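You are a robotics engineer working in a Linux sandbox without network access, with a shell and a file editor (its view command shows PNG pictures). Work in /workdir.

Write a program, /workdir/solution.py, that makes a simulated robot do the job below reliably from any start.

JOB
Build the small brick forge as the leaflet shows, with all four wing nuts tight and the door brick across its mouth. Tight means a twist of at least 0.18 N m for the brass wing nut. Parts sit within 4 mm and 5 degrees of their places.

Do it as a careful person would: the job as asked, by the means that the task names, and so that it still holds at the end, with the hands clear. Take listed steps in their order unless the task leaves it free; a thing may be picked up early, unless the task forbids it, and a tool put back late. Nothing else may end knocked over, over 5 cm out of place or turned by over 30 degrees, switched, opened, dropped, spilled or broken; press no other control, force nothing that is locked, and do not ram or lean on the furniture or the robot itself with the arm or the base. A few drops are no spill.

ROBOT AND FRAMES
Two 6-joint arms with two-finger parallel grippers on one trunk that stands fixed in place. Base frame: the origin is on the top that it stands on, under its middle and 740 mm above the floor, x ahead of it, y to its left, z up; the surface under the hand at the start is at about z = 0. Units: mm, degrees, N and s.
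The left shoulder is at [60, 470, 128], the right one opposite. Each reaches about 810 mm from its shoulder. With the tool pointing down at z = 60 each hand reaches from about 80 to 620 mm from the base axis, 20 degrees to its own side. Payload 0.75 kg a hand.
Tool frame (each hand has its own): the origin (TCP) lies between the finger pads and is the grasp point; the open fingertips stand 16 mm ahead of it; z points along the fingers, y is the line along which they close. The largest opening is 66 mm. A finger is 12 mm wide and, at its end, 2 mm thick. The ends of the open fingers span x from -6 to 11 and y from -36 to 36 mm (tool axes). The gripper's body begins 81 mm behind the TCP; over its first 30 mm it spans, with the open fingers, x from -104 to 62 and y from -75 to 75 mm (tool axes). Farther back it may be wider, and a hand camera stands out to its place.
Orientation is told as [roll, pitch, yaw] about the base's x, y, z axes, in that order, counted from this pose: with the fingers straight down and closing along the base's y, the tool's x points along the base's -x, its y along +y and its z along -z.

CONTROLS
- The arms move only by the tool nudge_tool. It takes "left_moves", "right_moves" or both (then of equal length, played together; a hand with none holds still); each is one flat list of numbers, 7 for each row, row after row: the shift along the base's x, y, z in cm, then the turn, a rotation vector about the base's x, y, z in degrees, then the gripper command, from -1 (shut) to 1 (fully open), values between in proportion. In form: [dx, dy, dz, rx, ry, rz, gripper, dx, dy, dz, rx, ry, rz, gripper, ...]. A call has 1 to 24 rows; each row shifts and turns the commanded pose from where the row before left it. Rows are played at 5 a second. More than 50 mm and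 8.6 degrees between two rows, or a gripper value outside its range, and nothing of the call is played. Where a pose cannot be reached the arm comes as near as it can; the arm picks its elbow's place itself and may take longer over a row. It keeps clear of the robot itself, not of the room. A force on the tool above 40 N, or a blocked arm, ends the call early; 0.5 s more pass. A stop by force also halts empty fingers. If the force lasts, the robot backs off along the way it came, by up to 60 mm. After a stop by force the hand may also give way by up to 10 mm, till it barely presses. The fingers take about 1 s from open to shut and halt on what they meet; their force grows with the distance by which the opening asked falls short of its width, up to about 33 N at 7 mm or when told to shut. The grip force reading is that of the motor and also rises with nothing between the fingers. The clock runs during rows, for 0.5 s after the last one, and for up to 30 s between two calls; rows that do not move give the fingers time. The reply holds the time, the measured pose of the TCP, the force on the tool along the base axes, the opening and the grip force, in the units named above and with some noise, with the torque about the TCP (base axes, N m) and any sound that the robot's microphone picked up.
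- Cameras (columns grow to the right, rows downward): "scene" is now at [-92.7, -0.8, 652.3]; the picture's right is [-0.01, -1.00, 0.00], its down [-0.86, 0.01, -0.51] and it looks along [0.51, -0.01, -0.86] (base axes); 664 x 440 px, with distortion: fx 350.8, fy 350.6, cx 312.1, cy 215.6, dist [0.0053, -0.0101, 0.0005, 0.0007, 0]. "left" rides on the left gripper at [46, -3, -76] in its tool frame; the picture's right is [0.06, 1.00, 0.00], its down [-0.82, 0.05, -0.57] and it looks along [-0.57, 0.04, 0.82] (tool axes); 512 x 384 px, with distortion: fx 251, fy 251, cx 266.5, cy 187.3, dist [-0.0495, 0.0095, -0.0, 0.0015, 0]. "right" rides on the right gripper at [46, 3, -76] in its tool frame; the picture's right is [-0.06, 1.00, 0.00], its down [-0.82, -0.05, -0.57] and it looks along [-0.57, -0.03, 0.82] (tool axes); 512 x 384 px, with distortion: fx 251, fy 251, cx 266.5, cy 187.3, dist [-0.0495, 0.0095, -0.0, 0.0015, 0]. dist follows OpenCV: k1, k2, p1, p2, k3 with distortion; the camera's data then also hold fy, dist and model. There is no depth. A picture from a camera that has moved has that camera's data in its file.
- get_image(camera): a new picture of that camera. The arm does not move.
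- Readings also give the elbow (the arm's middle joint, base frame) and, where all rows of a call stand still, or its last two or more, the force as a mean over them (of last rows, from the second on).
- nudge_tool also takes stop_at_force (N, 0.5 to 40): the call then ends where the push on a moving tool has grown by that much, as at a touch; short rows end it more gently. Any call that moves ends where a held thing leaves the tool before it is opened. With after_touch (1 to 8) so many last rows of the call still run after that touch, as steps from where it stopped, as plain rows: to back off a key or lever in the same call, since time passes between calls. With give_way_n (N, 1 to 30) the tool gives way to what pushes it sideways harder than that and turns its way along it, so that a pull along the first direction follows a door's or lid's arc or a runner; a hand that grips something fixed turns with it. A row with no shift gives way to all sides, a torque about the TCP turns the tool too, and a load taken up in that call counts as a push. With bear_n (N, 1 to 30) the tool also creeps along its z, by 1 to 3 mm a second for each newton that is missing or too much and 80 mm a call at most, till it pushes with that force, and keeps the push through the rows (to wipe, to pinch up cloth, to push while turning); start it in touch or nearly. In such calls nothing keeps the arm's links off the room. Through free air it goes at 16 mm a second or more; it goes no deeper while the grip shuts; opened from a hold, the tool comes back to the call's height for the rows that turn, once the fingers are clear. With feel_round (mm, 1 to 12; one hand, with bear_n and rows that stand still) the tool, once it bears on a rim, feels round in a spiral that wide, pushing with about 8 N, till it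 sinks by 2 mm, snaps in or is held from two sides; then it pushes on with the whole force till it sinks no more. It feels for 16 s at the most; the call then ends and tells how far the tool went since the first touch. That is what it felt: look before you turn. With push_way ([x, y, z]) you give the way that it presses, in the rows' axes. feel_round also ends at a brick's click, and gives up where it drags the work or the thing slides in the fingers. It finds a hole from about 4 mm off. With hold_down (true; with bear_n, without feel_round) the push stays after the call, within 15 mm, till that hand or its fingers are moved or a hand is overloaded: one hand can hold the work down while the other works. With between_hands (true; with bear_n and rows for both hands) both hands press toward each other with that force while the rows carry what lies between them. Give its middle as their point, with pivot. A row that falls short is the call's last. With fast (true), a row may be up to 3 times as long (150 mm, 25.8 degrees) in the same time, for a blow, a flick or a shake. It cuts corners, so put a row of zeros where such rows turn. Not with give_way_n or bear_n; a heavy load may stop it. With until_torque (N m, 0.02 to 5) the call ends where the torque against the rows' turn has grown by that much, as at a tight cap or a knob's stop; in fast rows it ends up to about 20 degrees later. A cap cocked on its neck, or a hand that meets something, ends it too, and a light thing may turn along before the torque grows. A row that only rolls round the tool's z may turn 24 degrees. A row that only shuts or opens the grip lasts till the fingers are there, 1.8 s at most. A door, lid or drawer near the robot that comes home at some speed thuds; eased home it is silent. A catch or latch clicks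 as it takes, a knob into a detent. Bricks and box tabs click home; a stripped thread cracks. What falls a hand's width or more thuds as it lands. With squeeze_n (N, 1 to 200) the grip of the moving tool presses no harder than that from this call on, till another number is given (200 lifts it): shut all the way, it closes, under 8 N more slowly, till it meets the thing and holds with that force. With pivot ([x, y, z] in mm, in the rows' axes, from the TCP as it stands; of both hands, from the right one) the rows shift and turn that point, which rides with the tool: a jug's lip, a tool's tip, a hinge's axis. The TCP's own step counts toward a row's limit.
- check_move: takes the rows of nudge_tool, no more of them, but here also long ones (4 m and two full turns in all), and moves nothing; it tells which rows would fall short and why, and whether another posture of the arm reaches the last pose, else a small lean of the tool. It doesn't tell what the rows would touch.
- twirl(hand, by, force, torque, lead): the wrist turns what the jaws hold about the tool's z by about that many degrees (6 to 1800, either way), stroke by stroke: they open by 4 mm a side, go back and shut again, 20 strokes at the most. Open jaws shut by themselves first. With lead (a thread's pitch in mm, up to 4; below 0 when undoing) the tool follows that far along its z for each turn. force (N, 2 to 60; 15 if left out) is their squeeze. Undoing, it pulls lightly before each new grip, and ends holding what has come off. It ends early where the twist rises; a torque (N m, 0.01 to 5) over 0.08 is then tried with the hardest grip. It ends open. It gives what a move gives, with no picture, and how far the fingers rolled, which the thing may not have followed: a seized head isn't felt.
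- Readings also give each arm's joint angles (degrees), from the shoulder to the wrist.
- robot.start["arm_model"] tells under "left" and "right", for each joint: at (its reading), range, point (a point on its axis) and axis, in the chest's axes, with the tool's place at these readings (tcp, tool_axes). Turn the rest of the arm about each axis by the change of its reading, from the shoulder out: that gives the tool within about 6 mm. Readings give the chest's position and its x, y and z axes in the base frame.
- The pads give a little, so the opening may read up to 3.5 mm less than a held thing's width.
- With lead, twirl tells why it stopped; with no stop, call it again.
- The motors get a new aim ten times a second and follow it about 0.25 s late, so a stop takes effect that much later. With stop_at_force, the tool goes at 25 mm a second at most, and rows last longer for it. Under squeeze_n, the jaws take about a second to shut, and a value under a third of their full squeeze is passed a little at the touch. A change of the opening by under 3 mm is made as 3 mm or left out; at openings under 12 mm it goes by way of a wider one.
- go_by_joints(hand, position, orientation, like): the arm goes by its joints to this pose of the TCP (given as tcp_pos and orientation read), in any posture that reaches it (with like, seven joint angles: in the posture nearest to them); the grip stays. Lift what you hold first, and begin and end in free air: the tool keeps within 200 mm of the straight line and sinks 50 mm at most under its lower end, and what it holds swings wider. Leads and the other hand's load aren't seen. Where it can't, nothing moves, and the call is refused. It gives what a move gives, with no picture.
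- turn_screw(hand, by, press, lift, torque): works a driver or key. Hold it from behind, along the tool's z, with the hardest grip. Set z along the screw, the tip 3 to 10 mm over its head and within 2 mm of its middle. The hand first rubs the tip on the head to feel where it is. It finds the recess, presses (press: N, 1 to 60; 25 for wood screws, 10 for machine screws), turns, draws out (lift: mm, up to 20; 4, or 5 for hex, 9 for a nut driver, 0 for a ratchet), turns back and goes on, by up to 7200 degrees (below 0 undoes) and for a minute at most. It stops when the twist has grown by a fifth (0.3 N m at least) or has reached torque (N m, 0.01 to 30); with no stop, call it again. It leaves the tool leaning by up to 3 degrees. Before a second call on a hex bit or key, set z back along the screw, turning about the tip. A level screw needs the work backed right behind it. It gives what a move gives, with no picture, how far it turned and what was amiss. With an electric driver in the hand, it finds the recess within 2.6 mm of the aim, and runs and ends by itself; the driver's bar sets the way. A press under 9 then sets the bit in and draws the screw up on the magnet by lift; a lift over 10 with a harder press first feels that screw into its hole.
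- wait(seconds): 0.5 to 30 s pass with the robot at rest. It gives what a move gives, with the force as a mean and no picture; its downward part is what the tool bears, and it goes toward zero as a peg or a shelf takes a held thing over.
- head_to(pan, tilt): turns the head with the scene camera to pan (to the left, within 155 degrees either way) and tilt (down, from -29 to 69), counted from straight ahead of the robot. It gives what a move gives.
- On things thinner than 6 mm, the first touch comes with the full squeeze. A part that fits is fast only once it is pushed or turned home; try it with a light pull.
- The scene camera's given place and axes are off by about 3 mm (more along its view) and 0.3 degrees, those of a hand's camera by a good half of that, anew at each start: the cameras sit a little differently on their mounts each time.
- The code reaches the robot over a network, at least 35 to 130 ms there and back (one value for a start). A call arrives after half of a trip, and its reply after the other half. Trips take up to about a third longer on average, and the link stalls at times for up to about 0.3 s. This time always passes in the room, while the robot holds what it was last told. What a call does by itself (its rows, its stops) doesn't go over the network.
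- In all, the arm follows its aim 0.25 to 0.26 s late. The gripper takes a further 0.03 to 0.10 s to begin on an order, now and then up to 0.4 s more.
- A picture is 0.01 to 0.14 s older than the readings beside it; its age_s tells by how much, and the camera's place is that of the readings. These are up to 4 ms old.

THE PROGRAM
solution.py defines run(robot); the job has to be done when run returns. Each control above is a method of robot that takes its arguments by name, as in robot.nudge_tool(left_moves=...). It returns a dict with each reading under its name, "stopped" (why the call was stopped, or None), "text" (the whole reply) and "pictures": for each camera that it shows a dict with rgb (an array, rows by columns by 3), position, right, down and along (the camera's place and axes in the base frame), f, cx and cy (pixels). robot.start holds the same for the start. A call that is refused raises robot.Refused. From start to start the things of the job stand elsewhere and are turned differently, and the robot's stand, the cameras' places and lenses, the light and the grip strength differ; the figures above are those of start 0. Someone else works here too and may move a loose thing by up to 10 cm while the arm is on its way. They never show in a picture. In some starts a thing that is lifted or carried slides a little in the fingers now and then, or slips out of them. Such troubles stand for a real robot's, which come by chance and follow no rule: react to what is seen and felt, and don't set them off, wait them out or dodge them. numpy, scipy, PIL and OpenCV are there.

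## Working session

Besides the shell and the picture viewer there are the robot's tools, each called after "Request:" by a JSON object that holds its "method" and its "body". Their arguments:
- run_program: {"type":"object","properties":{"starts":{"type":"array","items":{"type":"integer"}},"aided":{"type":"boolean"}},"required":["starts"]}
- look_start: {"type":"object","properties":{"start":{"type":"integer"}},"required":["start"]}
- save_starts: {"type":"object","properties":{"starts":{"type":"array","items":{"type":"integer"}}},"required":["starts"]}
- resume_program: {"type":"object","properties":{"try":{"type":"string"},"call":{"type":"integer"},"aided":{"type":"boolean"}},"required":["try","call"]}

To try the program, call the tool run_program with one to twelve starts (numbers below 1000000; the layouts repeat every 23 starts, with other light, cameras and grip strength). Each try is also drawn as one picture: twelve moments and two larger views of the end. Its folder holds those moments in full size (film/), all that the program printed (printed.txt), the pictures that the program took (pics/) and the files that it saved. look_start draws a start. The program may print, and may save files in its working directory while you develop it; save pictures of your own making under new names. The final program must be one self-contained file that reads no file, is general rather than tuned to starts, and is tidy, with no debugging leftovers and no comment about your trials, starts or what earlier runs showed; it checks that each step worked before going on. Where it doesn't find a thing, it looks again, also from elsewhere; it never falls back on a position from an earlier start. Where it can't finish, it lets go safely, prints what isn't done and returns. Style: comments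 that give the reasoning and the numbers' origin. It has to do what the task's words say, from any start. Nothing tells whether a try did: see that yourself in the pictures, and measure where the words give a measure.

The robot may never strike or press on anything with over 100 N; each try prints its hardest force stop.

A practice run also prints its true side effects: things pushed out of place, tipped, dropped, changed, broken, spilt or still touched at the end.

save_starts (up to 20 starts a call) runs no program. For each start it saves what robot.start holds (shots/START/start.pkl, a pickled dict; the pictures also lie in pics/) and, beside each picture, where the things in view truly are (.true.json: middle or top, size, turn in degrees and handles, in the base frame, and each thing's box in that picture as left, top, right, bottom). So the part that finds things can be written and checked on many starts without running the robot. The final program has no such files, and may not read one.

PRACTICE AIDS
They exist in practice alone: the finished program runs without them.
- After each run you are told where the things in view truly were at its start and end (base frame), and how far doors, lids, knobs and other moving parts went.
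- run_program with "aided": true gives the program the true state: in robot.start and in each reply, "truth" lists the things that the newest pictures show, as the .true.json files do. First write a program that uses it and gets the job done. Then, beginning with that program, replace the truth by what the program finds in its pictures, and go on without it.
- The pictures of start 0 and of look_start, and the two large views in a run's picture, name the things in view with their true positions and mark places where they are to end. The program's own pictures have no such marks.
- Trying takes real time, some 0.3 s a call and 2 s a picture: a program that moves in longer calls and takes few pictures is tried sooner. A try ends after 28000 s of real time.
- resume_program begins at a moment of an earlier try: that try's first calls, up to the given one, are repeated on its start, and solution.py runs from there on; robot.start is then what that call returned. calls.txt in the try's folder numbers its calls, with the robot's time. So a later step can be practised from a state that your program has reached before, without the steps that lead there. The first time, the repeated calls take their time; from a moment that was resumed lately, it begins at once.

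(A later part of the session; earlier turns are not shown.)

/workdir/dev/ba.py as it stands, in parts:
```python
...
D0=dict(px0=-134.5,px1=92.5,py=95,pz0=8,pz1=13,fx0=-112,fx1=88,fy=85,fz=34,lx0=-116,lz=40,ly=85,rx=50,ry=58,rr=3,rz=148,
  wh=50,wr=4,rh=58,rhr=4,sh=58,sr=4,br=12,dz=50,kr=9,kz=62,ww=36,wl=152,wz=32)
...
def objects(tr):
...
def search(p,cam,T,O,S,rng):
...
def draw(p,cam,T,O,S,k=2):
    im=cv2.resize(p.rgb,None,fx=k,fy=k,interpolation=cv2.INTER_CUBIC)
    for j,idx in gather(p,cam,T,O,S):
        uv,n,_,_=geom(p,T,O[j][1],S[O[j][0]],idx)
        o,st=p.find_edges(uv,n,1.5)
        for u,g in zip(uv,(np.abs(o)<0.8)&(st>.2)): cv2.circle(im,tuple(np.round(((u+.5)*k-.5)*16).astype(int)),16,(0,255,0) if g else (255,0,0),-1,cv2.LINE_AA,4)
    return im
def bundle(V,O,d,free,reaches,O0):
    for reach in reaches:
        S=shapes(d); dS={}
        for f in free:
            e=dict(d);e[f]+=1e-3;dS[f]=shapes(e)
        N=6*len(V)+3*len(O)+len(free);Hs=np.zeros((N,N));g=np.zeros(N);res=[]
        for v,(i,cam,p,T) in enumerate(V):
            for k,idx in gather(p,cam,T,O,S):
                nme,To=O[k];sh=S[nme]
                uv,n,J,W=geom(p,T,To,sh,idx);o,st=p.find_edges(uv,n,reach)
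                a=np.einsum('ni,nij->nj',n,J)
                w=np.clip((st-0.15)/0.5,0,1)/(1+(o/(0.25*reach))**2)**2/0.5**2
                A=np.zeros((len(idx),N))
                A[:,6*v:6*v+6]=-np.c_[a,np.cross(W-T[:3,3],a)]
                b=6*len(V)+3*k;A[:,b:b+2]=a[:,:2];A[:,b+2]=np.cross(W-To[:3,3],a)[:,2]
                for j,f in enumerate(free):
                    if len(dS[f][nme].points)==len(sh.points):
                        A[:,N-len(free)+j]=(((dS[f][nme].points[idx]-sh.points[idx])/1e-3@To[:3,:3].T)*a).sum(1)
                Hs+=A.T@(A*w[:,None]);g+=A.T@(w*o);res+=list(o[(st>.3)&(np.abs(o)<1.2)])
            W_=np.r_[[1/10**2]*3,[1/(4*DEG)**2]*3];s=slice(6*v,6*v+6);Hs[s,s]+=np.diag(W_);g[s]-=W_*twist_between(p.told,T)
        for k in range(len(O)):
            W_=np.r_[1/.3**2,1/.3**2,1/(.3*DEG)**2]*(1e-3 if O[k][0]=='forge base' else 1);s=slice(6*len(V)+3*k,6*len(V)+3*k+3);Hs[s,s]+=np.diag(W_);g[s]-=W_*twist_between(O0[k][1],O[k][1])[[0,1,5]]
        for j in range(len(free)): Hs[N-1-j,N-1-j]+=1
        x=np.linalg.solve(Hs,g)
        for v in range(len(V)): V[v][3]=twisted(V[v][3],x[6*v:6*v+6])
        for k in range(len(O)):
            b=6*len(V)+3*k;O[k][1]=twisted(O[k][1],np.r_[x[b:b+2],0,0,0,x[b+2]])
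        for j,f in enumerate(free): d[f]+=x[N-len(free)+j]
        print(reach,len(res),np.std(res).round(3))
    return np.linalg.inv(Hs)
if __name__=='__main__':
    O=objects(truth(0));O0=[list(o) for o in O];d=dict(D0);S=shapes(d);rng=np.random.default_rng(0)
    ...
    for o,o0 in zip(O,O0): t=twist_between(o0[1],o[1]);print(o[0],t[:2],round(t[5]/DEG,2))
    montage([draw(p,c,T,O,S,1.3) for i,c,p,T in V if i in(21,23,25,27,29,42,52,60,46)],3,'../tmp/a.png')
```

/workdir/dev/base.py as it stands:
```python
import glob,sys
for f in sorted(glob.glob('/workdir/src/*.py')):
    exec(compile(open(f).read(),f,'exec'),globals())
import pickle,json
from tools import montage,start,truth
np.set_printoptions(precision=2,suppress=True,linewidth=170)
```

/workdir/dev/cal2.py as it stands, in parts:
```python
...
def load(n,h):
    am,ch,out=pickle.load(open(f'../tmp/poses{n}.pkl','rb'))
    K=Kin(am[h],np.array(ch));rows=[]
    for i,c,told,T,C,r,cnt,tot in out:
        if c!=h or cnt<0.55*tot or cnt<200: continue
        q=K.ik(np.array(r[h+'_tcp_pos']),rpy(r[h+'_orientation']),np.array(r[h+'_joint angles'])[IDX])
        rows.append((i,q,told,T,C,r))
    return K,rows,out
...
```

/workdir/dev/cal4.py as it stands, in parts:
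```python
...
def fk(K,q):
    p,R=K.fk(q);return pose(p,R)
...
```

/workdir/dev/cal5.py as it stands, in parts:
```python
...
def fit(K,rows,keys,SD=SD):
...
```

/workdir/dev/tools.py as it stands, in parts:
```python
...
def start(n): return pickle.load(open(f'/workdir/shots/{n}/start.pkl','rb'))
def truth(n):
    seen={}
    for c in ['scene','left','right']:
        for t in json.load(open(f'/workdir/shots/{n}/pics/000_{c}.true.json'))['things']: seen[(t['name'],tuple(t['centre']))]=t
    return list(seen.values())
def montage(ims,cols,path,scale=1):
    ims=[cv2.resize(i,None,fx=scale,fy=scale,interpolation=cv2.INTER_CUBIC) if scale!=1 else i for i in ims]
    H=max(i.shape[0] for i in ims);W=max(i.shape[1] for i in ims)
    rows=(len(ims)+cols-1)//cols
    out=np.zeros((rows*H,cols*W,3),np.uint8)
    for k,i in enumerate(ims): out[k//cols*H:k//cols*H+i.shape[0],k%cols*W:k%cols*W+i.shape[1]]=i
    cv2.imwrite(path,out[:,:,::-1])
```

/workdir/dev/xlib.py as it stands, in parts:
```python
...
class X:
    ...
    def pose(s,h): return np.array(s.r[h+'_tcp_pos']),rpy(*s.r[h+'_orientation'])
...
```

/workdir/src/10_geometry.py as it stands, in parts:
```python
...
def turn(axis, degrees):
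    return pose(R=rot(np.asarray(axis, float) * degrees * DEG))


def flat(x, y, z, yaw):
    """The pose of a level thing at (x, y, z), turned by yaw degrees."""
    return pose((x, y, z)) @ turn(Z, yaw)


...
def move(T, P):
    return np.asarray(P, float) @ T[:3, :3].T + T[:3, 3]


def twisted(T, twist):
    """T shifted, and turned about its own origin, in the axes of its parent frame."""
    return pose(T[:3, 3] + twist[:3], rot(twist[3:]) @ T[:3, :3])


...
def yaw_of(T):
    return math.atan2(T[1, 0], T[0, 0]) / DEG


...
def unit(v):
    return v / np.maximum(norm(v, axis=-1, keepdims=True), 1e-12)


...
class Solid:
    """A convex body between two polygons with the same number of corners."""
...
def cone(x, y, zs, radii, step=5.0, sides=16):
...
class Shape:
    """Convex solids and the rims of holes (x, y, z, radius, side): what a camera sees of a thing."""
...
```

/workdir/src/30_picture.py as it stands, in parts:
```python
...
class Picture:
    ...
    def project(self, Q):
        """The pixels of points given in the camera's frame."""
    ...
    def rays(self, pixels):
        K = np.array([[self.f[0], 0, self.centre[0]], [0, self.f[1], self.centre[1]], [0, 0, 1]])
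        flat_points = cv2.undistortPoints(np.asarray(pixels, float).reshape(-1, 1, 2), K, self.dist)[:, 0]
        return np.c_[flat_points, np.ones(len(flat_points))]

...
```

View /workdir/tmp/a.png

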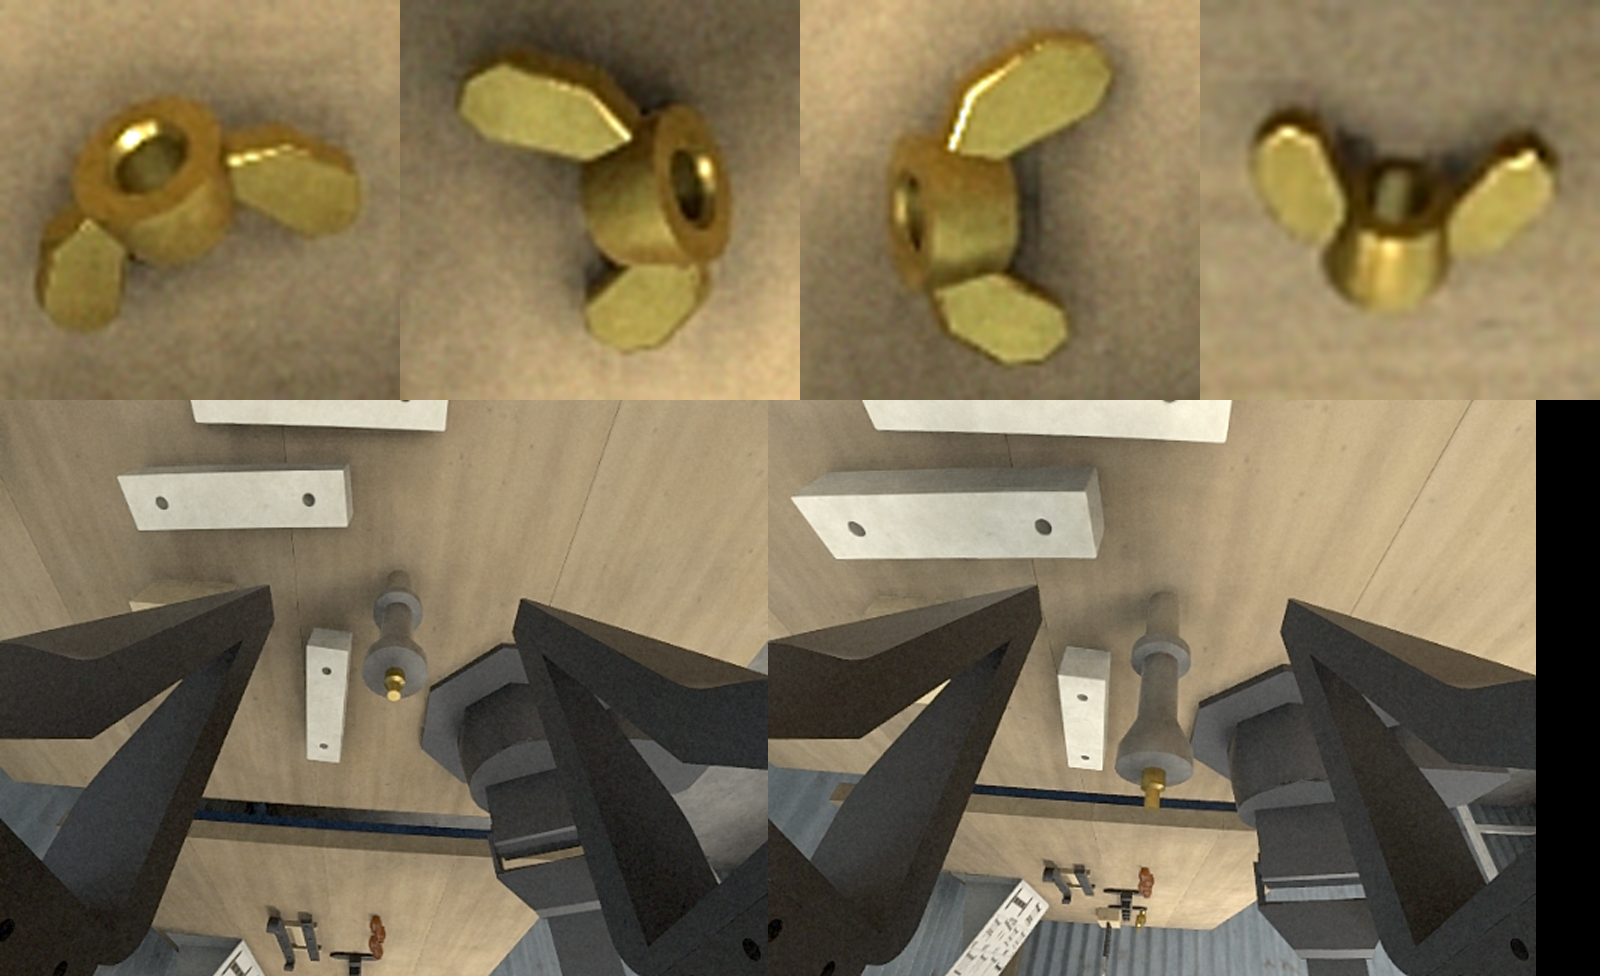

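```bash
cd /workdir/dev && cat > ba4.py <<'EOF'
import ba
from ba import *
s0=ba.shapes
WP=[(6,3.5),(11,5.5),(15.5,10.5),(16.5,14.5),(15,17.5),(11.5,17.8),(8,14.5),(5,8.5)]
d=dict(D0);d.update(px0=-135.5,px1=91.5,pz0=14,pz1=18.5,fx0=-115,fx1=84,fz=38,lx0=-119,lz=46,rx=51,ry=59,wh=51,rh=59,sh=59,sr=3.75,br=11.7,kr=9.4,kz=61)
new=dict(r0=7,r1=5.5,h=8.5,th=1.3,hole=3.5,tilt=112,nz=6.5,t0=10,t1=10,c=16,cz0=50,cz1=58,bz0=100,bz1=118,bz2=124,b=19,n1=5.5,nz1=134,n2=3.5)
for i,(a,b) in enumerate(WP): new[f'wx{i}']=a;new[f'wz{i}']=b
d.update(new)
def shapes(d):
    S=s0(d)
    T=pose((0,7,d['nz']))@turn(X,d['tilt'])
    def tr(s,n): return Solid(move(T,s.corners[:n]),move(T,s.corners[n:]),100 if n>8 else 2.0)
    sol=[tr(cone(0,0,(0,d['h']),(d['r0'],d['r1'])),16)]
    for sg in(-1,1):
        sol.append(tr(Solid(*[[(sg*d[f'wx{i}'],y,d[f'wz{i}']) for i in range(8)] for y in(-d['th'],d['th'])]),8))
    S['nut']=Shape(sol)
    S['burner']=Shape([cone(0,0,(0,d['cz0']),(d['t0'],)*2),cone(0,0,(d['cz0'],d['cz1']),(d['c'],)*2,100),cone(0,0,(d['cz1'],d['bz0']),(d['t1'],)*2),cone(0,0,(d['bz0'],d['bz1']),(d['t1'],d['b'])),cone(0,0,(d['bz1'],d['bz2']),(d['b'],)*2,100),cone(0,0,(d['bz2'],d['nz1']),(d['n1'],)*2),cone(0,0,(d['nz1'],147),(d['n2'],)*2)])
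    return S
ba.shapes=shapes
O=objects(truth(0));S=shapes(d);rng=np.random.default_rng(0)
V=[]
for i,(n,k,r) in enumerate(L):
    if i in (32,34,36,38,40,42,44,52,54,56,62,64,66,68):
        for cam,data in r['pictures'].items():
            p=Picture(data);T=search(p,cam,p.told,O,S,rng);p.maps={};V.append([i,cam,p,T])
O0=[list(o) for o in O]
bundle(V,O,d,[],[6,5,3,3,2],O0)
pickle.dump((V,O),open('../tmp/v4.pkl','wb'))
for t in truth(0):
    if 'nut' in t['name'] or 'gas' in t['name']: print(t)
def onz(i,uv,z):
    v=[v for v in V if v[0]==i][0];r=v[2].rays(uv)@v[3][:3,:3].T;return v[3][:3,3]+r*((z-v[3][2,3])/r[:,2])[:,None]
print(onz(36,[[260,143],[245,175],[299,154]],np.array([6.5,2,2])),onz(36,[[198,350],[183,330],[215,332]],np.array([6.5,2,2])))
EOF
python3 ba4.py
```

```text
6 4274 0.551
5 4517 0.432
3 4578 0.416
3 4553 0.407
2 4546 0.396
{'name': 'gas burner', 'centre': [202.0, 317.0, 74.0], 'size': [38.0, 38.0, 147.0], 'yaw': -74.0, 'tilt': 0, 'foot_top_z': [0.0, 147.0]}
{'name': 'brass wing nut', 'centre': [248.0, -334.0, 5.0], 'size': [33.0, 14.0, 18.0], 'yaw': 109.0, 'tilt': 112, 'foot_top_z': [-5.0, 15.0], 'box': [55, 47, 82, 70]}
{'name': 'brass wing nut', 'centre': [519.0, -554.0, 5.0], 'size': [33.0, 14.0, 18.0], 'yaw': 168.0, 'tilt': 112, 'foot_top_z': [-5.0, 15.0]}
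[[ 240.92 -336.91    6.5 ]
 [ 259.74 -346.64    2.  ]
 [ 250.41 -318.54    2.  ]] [[ 436.24 -414.05    6.5 ]
 [ 408.41 -421.32    2.  ]
 [ 414.25 -394.26    2.  ]]
```

```bash
cd /workdir/dev && sed '/^O=objects/,$d' ba4.py > ba5.py && cat >> ba5.py <<'EOF'
V,O=pickle.load(open('../tmp/v4.pkl','rb'))
# lying frame: wings point along -y
O+=[['nut',flat(247.5,-334.3,0,109)],['nut',flat(429.3,-412.5,0,-102)],['burner',flat(202,317,0,0)]]
O0=[list(o) for o in O]
import ba
free=list(new)
for k in (-3,-2): O0[k][0]='nut'
def show(path):
    S=shapes(d);ims=[]
    for i,x,y,r in((36,270,152,40),(38,255,151,40),(40,272,142,40),(36,198,344,25),(64,262,160,50),(66,258,200,80)):
        v=[v for v in V if v[0]==i][0];k=400/(2*r)
        p=v[2];im=draw(p,v[1],v[3],O,S,k);ims.append(im[int((y-r)*k):int((y-r)*k)+400,int((x-r)*k):int((x-r)*k)+400])
    return ims
A=show(0)
src=open('ba.py').read().replace("if O[k][0]=='forge base'","if O[k][0] in('forge base','nut')").replace("Hs[N-1-j,N-1-j]+=1","Hs[N-1-j,N-1-j]+=3")
exec(src[src.index('def bundle'):src.index("if __name__")],ba.__dict__)
ba.bundle(V,O,d,[],[6,5,4],O0)
ba.bundle(V,O,d,free,[5,5,4,4,4,3,3,3,2,2,2,2,1.5,1.5],O0)
print({f:float(round(d[f],1)) for f in free});print([(o[1][:2,3],yaw_of(o[1])) for o in O[-3:]])
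montage([(255*(i/255.)**0.7).astype(np.uint8) for i in show(0)],3,'../tmp/a.png')
EOF
python3 ba5.py | tail -3
```

```text
1.5 5410 0.393
{'r0': 7.3, 'r1': 5.7, 'h': 8.5, 'th': 1.2, 'hole': 3.5, 'tilt': 110.5, 'nz': 8.1, 't0': 10.6, 't1': 10.5, 'c': 18.2, 'cz0': 50.9, 'cz1': 59.1, 'bz0': 100.5, 'bz1': 119.0, 'bz2': 122.3, 'b': 19.0, 'n1': 5.7, 'nz1': 134.8, 'n2': 3.3, 'wx0': 5.6, 'wz0': 3.5, 'wx1': 13.2, 'wz1': 6.8, 'wx2': 15.7, 'wz2': 10.2, 'wx3': 17.1, 'wz3': 12.3, 'wx4': 14.8, 'wz4': 17.6, 'wx5': 10.6, 'wz5': 17.4, 'wx6': 9.4, 'wz6': 15.1, 'wx7': 6.0, 'wz7': 8.6}
[(array([ 246.8 , -334.91]), 109.28518357614156), (array([ 426.33, -412.16]), -109.52035826659434), (array([202.11, 317.58]), -0.014704197935194096)]
```

View /workdir/tmp/a.png

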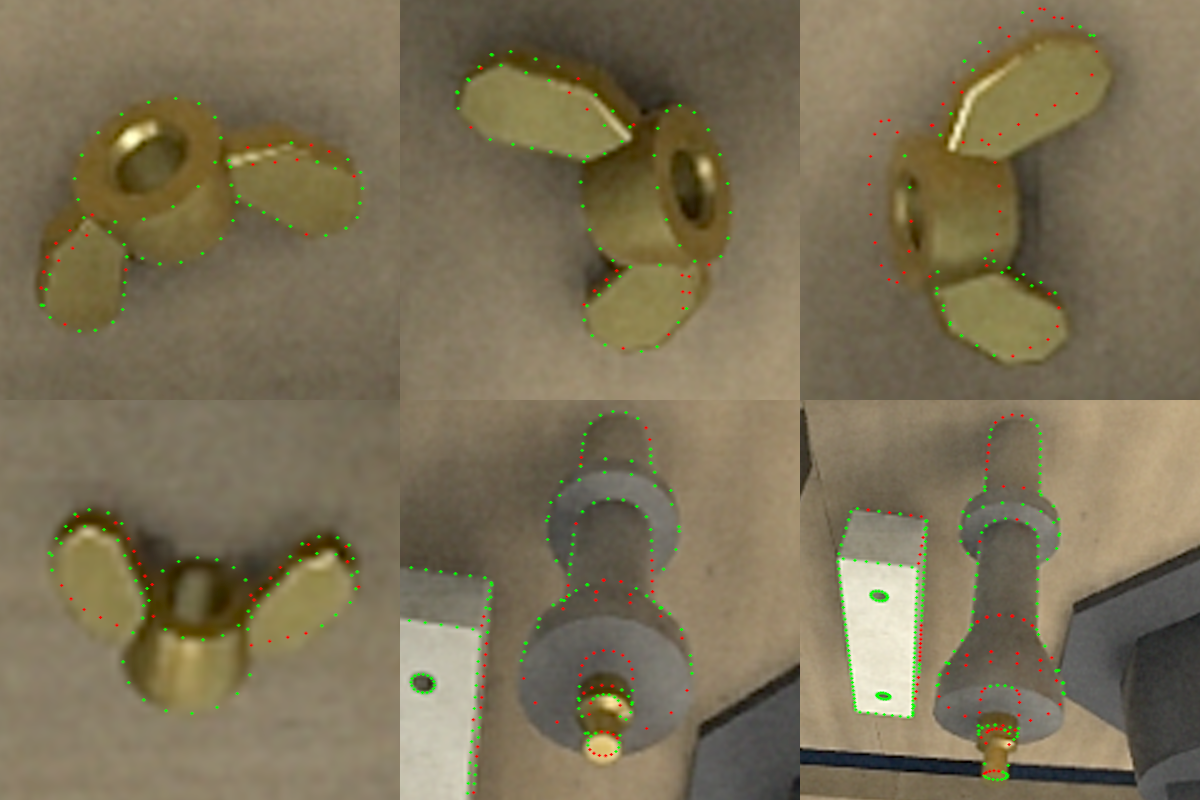

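```bash
cd /workdir/dev && cat > fin.py <<'EOF'
from cal5 import *
V,O=pickle.load(open('../tmp/v4.pkl','rb'))
Tn=flat(246.8,-334.91,0,109.3)@pose((0,7,8.1))@turn(X,110.5)
for i,(x,y),pts in((38,(255,151),[(60,100),(75,72),(110,63),(190,95),(232,140),(185,160),(100,147),(68,128)]),(36,(270,152),[(228,162),(290,147),(345,170),(360,195),(350,222),(318,238),(280,225),(235,192)])):
    v=[v for v in V if v[0]==i][0];uv=(np.array(pts)+.5)/5-.5+[x-40,y-40]
    A=inv(Tn)@v[3];r=v[2].rays(uv)@A[:3,:3].T;print((A[:3,3]+r*((1.2-A[1,3])/r[:,1])[:,None])[:,[0,2]].round(1).tolist())
out=[]
for n,h in ((3,'right'),(3,'left'),(6,'right'),(6,'left'),(23,'right'),(23,'left')):
    K,rows,_=load(n,h);P,e,c,sg=fit(K,rows,['off','mount','sh','tilt','sag'])
    i,q,told,T,C,r=rows[0];M=twisted(inv(fk(K,q))@told,np.r_[P['mount'][:3],P['mount'][3:]*DEG])
    L=pickle.load(open(f'../runs/007_start{n}/log.pkl','rb'))
    b=i-6
    for j,w in zip((b,b+2,b+4,b+6),(40,17.1,0,66)): out.append((n,h,w,L[j][2]['pictures'][h],M))
    print(n,h,M[:3,3],sg['mount'])
pickle.dump(out,open('../tmp/fingers.pkl','wb'))
ims=[]
for n,h,w,data,M in out[:4]:
    p=Picture(data);im=cv2.resize((255*(p.rgb/255.)**0.5).astype(np.uint8),None,fx=1.5,fy=1.5)
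    for s in(-1,1):
        for P in ([6,s*w/2,16],[-6,s*w/2,16],[6,s*(w/2+2),16],[0,s*w/2,0]):
            u=p.project(move(inv(M),P));cv2.circle(im,tuple(((u+.5)*1.5).astype(int)),2,(255,0,0),-1)
    ims.append(im)
montage(ims,2,'../tmp/a.png')
EOF
python3 fin.py
```

```text
[[-13.5, 16.3], [-15.5, 13.3], [-15.4, 9.6], [-10.5, 3.9], [-5.3, 2.2], [-4.5, 7.5], [-8.0, 15.0], [-10.6, 17.1]]
[[6.4, 3.3], [12.1, 4.6], [15.8, 10.0], [16.1, 13.9], [14.2, 17.0], [10.7, 17.4], [8.0, 13.6], [5.7, 7.2]]
3 right [ 45.11   4.66 -79.23] [0.14 0.2  0.64 0.02 0.03 0.2 ]
3 left [ 45.67  -2.51 -75.45] [0.19 0.21 0.57 0.03 0.03 0.2 ]
6 right [ 45.16   3.9  -73.73] [0.14 0.19 0.59 0.02 0.03 0.2 ]
6 left [ 45.7   -1.63 -75.11] [0.19 0.2  0.54 0.02 0.03 0.2 ]
23 right [ 46.59   1.71 -77.31] [0.12 0.18 0.53 0.02 0.02 0.2 ]
23 left [ 48.38  -0.28 -79.73] [0.19 0.21 0.56 0.03 0.03 0.2 ]
```

View /workdir/tmp/a.png

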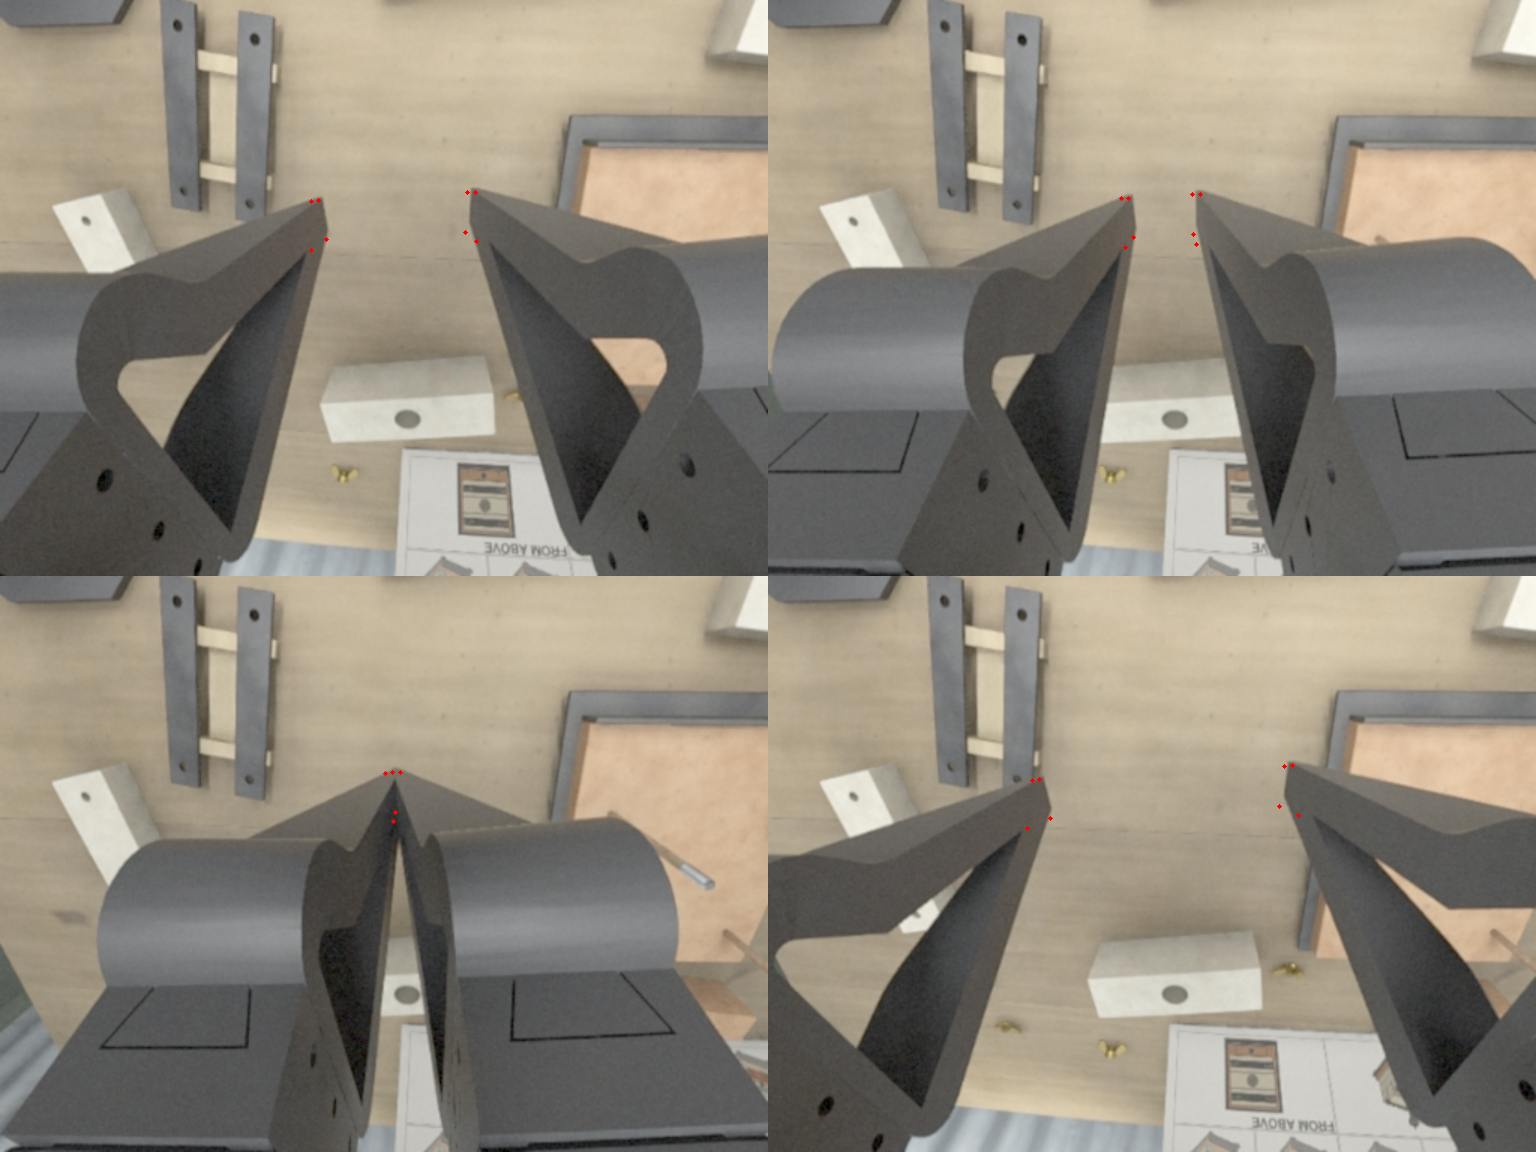

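```bash
cd /workdir/dev && cat > fin2.py <<'EOF'
from base import *
out=pickle.load(open('../tmp/fingers.pkl','rb'))
W={40:0,17.1:1,0:2,66:3}
def tri(obs,s=-1):
    A=[];b=[]
    for w,uv in obs:
        n,h,_,data,M=out[W[w]];p=Picture(data);r=unit(p.rays((np.array(uv)+.5)/1.5-.5)[0]@M[:3,:3].T);N=np.eye(3)-np.outer(r,r)
        A.append(N);b.append(N@(M[:3,3]-[0,s*w/2,0]))
    return np.linalg.lstsq(np.vstack(A),np.concatenate(b),rcond=None)[0].round(1)
for nm,o in dict(A=[(40,(322,197)),(17.1,(365,194)),(0,(395,192)),(66,(275,200))],B=[(40,(327,232)),(17.1,(368,229)),(66,(283,233))],C=[(40,(248,550)),(17.1,(314,553)),(66,(180,552))],
  D=[(40,(140,274)),(17.1,(235,268)),(0,(325,265))],E=[(17.1,(85,270)),(0,(170,264))],E2=[(17.1,(4,365)),(0,(98,335))],Dl=[(40,(77,355)),(17.1,(196,350)),(0,(303,340))],N=[(40,(195,283)),(17.1,(268,280)),(66,(125,288))],K=[(40,(90,412)),(17.1,(205,412)),(0,(306,410))]).items(): print(nm,tri(o))
L=pickle.load(open('../runs/005_start0/log.pkl','rb'))
ims=[(i,list(L[i][2]['pictures'].values())[0]['rgb']) for i in range(3,20) if L[i][2]['pictures']]
print([i for i,_ in ims]);montage([(255*(im/255.)**0.7).astype(np.uint8)[:260] for _,im in ims],4,'../tmp/a.png')
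EOF
python3 fin2.py
```

```text
A [ 6.7  1.  16.8]
B [-3.3  1.  15.8]
C [-29.1  -6.4 -54.3]
D [ 25.1  -4.5 -47.2]
E [ 28.1 -17.5 -50.8]
E2 [ 27.3 -17.9 -60.6]
Dl [ 23.9  -4.7 -57.4]
N [ 12.3 -10.1 -30.7]
K [ 18.3  -5.2 -59.5]
[4, 6, 8, 10, 12, 14, 16, 18]
```

View /workdir/tmp/a.png

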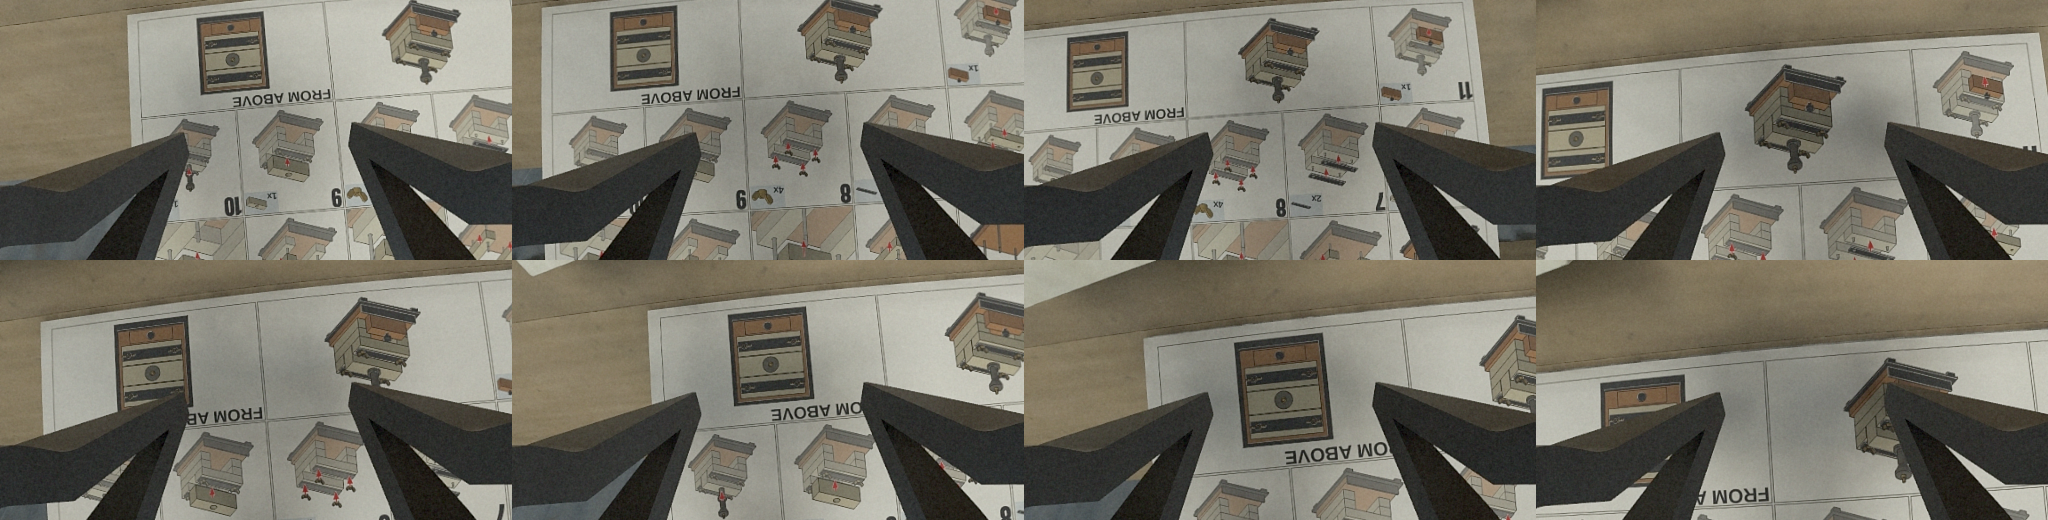

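```bash
cd /workdir/dev && cat > lf.py <<'EOF'
from base import *
L=pickle.load(open('../runs/005_start0/log.pkl','rb'))
P=lambda i:(255*(list(L[i][2]['pictures'].values())[0]['rgb']/255.)**0.7).astype(np.uint8)
def cr(i,x0,y0,x1,y1,k): return cv2.resize(P(i)[y0:y1,x0:x1][::-1,::-1],None,fx=k,fy=k,interpolation=cv2.INTER_CUBIC)
montage([cr(16,200,60,330,200,4.3),cr(6,150,195,430,384,3.1),cr(8,150,195,430,384,3.1),cr(10,150,195,430,384,3.1)],2,'../tmp/a.png')
EOF
python3 lf.py
```

```text
(no output)
```

View /workdir/tmp/a.png

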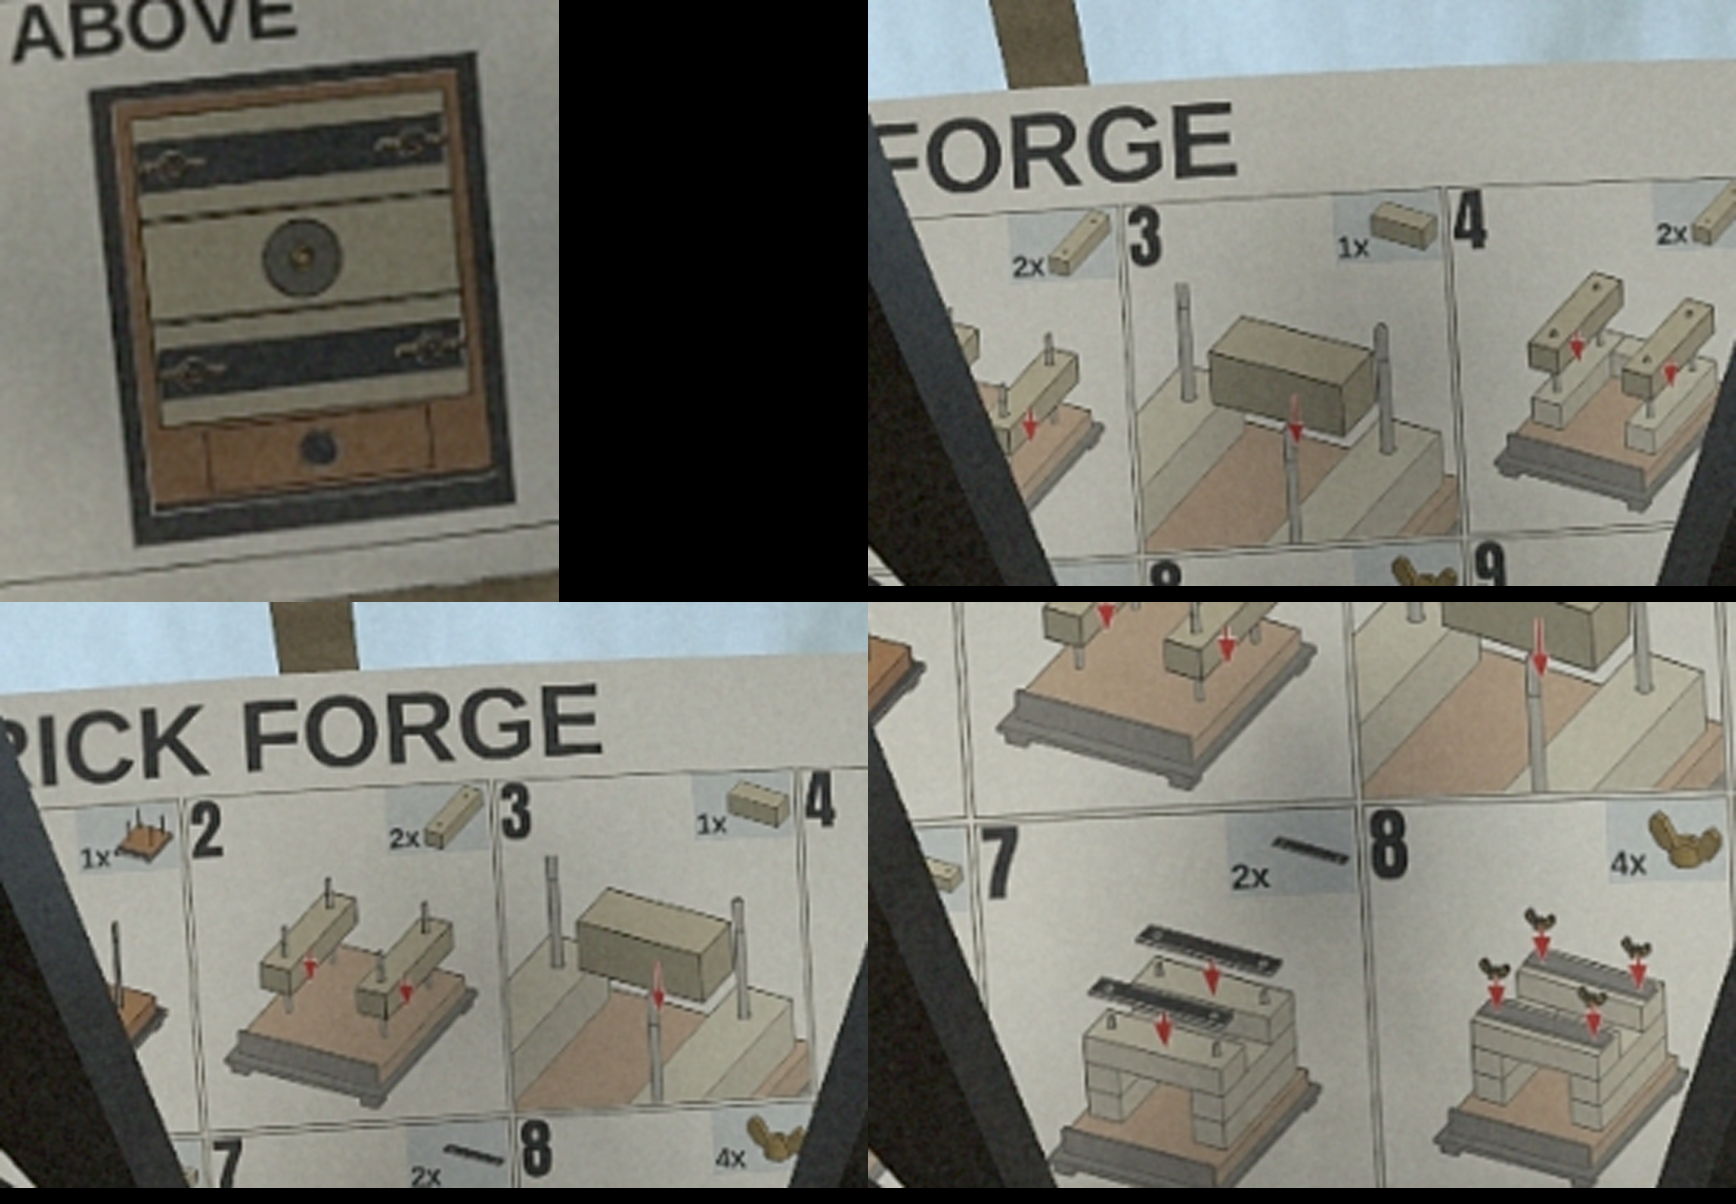

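```bash
cd /workdir/dev && python3 -c "
from base import *
H=cv2.getPerspectiveTransform(np.float32([(89,90),(476,50),(517,503),(134,548)]),np.float32([(91.5,95),(91.5,-95),(-135.5,-95),(-135.5,95)]))
print(cv2.perspectiveTransform(np.float32([[(302,257),(317,448),(206,432),(211,494),(429,403),(434,467),(172,163),(411,141),(191,371),(430,349),(300,411),(322,484),(324,494)]]),H)[0].round(1).tolist())
for n in range(23):
    t=[t for t in truth(n) if t['name']=='forge base'][0];F=flat(*t['centre'][:2],0,t['yaw']+90)@pose((22,0,0))
    R=move(F,[(a,b,0) for a in(-51,51) for b in(59,-59)])[:,:2]
    print(n,t['centre'][:2],t['yaw'],'L',norm(R-[60,470],axis=1).round(),'R',norm(R-[60,-470],axis=1).round())
print(start(0)['arm_model']['left'])
"
```

```text
[[-1.2999999523162842, -0.30000001192092896], [-96.5, 1.100000023841858], [-82.30000305175781, 54.599998474121094], [-113.19999694824219, 55.0], [-80.5, -56.0], [-112.69999694824219, -55.5], [51.70000076293945, 58.400001525878906], [50.099998474121094, -59.0], [-51.400001525878906, 59.0], [-53.79999923706055, -58.900001525878906], [-77.19999694824219, 7.699999809265137], [-114.69999694824219, 0.4000000059604645], [-119.80000305175781, -0.20000000298023224]]
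0 [196.0, -31.0] -88.0 L [455. 571. 486. 596.] R [508. 394. 542. 437.]
1 [313.0, -90.0] -90.0 L [549. 658. 598. 700.] R [493. 391. 547. 458.]
2 [409.0, 55.0] 101.0 L [608. 508. 566. 457.] R [612. 693. 537. 628.]
3 [331.0, 3.0] -88.0 L [474. 581. 530. 627.] R [583. 480. 635. 542.]
4 [299.0, -126.0] -89.0 L [577. 689. 619. 725.] R [454. 354. 510. 424.]
5 [282.0, 26.0] -89.0 L [431. 540. 483. 583.] R [587. 478. 629. 529.]
6 [271.0, -51.0] -88.0 L [497. 609. 539. 644.] R [510. 403. 557. 462.]
7 [313.0, 26.0] -89.0 L [445. 551. 503. 599.] R [598. 491. 644. 547.]
8 [314.0, 60.0] -90.0 L [417. 520. 480. 572.] R [631. 522. 674. 573.]
9 [314.0, -90.0] -90.0 L [549. 659. 598. 700.] R [493. 392. 547. 458.]
10 [325.0, 9.0] -90.0 L [466. 571. 525. 620.] R [587. 482. 635. 539.]
11 [353.0, 10.0] -90.0 L [480. 582. 543. 635.] R [600. 497. 652. 558.]
12 [323.0, -132.0] -85.0 L [592. 705. 630. 738.] R [456. 366. 521. 445.]
13 [295.0, -20.0] -89.0 L [478. 587. 528. 629.] R [548. 442. 595. 499.]
14 [342.0, 23.0] -88.0 L [463. 568. 523. 617.] R [605. 503. 657. 564.]
15 [315.0, -91.0] -92.0 L [550. 658. 603. 703.] R [495. 391. 546. 455.]
16 [304.0, -133.0] -89.0 L [585. 697. 628. 733.] R [450. 352. 508. 423.]
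17 [311.0, -64.0] -90.0 L [524. 633. 575. 676.] R [515. 412. 567. 475.]
18 [309.0, -113.0] -86.0 L [569. 682. 609. 715.] R [467. 371. 527. 445.]
19 [320.0, -114.0] -91.0 L [574. 682. 623. 725.] R [476. 376. 532. 445.]
20 [313.0, -90.0] -90.0 L [549. 658. 598. 700.] R [493. 391. 547. 458.]
21 [308.0, -95.0] -84.0 L [552. 666. 590. 697.] R [480. 386. 542. 460.]
22 [313.0, -90.0] -90.0 L [549. 658. 598. 700.] R [493. 391. 547. 458.]
{'at': [50.36, 6.72, 0.0, 81.18, -0.12, 92.96, 50.13], 'range': [[-175.0, 175.0], [-104.0, 70.0], [0.0, 0.0], [2.0, 178.0], [-175.0, 175.0], [-105.0, 126.0], [-175.0, 175.0]], 'point': [[60.0, 470.0, -48.0], [60.0, 470.0, 0.0], [60.0, 470.0, 0.0], [120.1, 397.4, 291.0], [247.6, 243.5, 298.3], [311.4, 166.6, 302.0], [310.6, 167.9, 197.3]], 'axis': [[0.0, 0.0, -1.0], [0.7701, 0.638, 0.0], [0.0, 0.0, 0.0], [0.7701, 0.638, 0.0], [-0.6375, 0.7696, -0.0367], [0.77, 0.638, 0.0021], [0.0079, -0.0128, 0.9999]], 'slides': [False, False, False, False, False, False, False], 'tcp': [309.9, 169.1, 102.3], 'tool_axes': [[-1.0, 0.0032, 0.0071], [0.0033, 0.9999, 0.0128], [-0.0071, 0.0128, -0.9999]]}
```

```bash
cd /workdir/dev && cat > lf2.py <<'EOF'
from base import *
for n,c in ((3,[(233,53),(389,53),(376,162),(244,163)]),(6,[(230,49),(393,52),(381,165),(239,165)]),(23,[(265,30),(461,32),(440,168),(270,166)])):
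    L=pickle.load(open(f'../runs/007_start{n}/log.pkl','rb'));p=Picture(L[4][2]['pictures']['scene']);T=pickle.load(open(f'../tmp/poses{n}.pkl','rb'))[2][0][3]
    r=p.rays(c)@T[:3,:3].T;on=lambda r,z:T[:3,3]+r*((z-T[2,3])/r[:,2])[:,None]
    B=on(r[2:],2);w=norm(B[0]-B[1]);zs=np.arange(100,400);z=zs[np.argmin([abs(norm(np.diff(on(r[:2],z),axis=0))-w) for z in zs])]
    print(B.round().tolist(),w.round(),on(r[:2],z).round().tolist())
    blk={3:[(151,180),(179,180),(173,197),(143,198)],6:[(164,177),(192,177),(187,193),(157,194)],23:[(131,187),(166,187),(158,208),(121,208)]}[n]
    print('  block',on(p.rays(blk)@T[:3,:3].T,40).round().tolist())
ims=[]
L=pickle.load(open(f'../runs/007_start3/log.pkl','rb'));out=pickle.load(open(f'../tmp/poses3.pkl','rb'))[2]
for c in ([360,370,25],[230,-355,10],[640,0,120]):
  cand=[]
  for i,cam,told,T,*_ in out:
    p=Picture(L[i][2]['pictures'][cam]);Q=move(inv(T),c);u=p.project(Q)
    if cam!='scene' and Q[2]>0 and (50<u[0]<460 and 45<u[1]<110 or 200<u[0]<330 and 45<u[1]<335): cand.append((norm(Q),i,p,u))
  for dd,i,p,u in sorted(cand,key=lambda x:x[0])[:3]:
    print(i,round(dd),u.round());r=75;im=cv2.getRectSubPix(p.rgb,(2*r,2*r),tuple(u));ims.append((255*(im/255.)**0.7).astype(np.uint8))
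montage(ims,5,'../tmp/a.png',2.2)
EOF
python3 lf2.py
```

```text
[[573.0, -199.0, 2.0], [570.0, 213.0, 2.0]] 412.0 [[710.0, 210.0, 268.0], [708.0, -203.0, 268.0]]
  block [[466.0, 454.0, 40.0], [465.0, 375.0, 40.0], [405.0, 376.0, 40.0], [401.0, 456.0, 40.0]]
[[546.0, -206.0, 2.0], [547.0, 219.0, 2.0]] 425.0 [[718.0, 215.0, 257.0], [701.0, -209.0, 257.0]]
  block [[466.0, 406.0, 40.0], [465.0, 329.0, 40.0], [409.0, 330.0, 40.0], [406.0, 408.0, 40.0]]
[[510.0, -323.0, 2.0], [514.0, 101.0, 2.0]] 424.0 [[677.0, 99.0, 257.0], [672.0, -325.0, 257.0]]
  block [[413.0, 403.0, 40.0], [414.0, 324.0, 40.0], [355.0, 327.0, 40.0], [355.0, 407.0, 40.0]]
127 285 [214. 246.]
161 291 [266. 140.]
130 296 [224. 242.]
24 300 [296. 175.]
21 304 [298. 180.]
43 309 [228.  75.]
```

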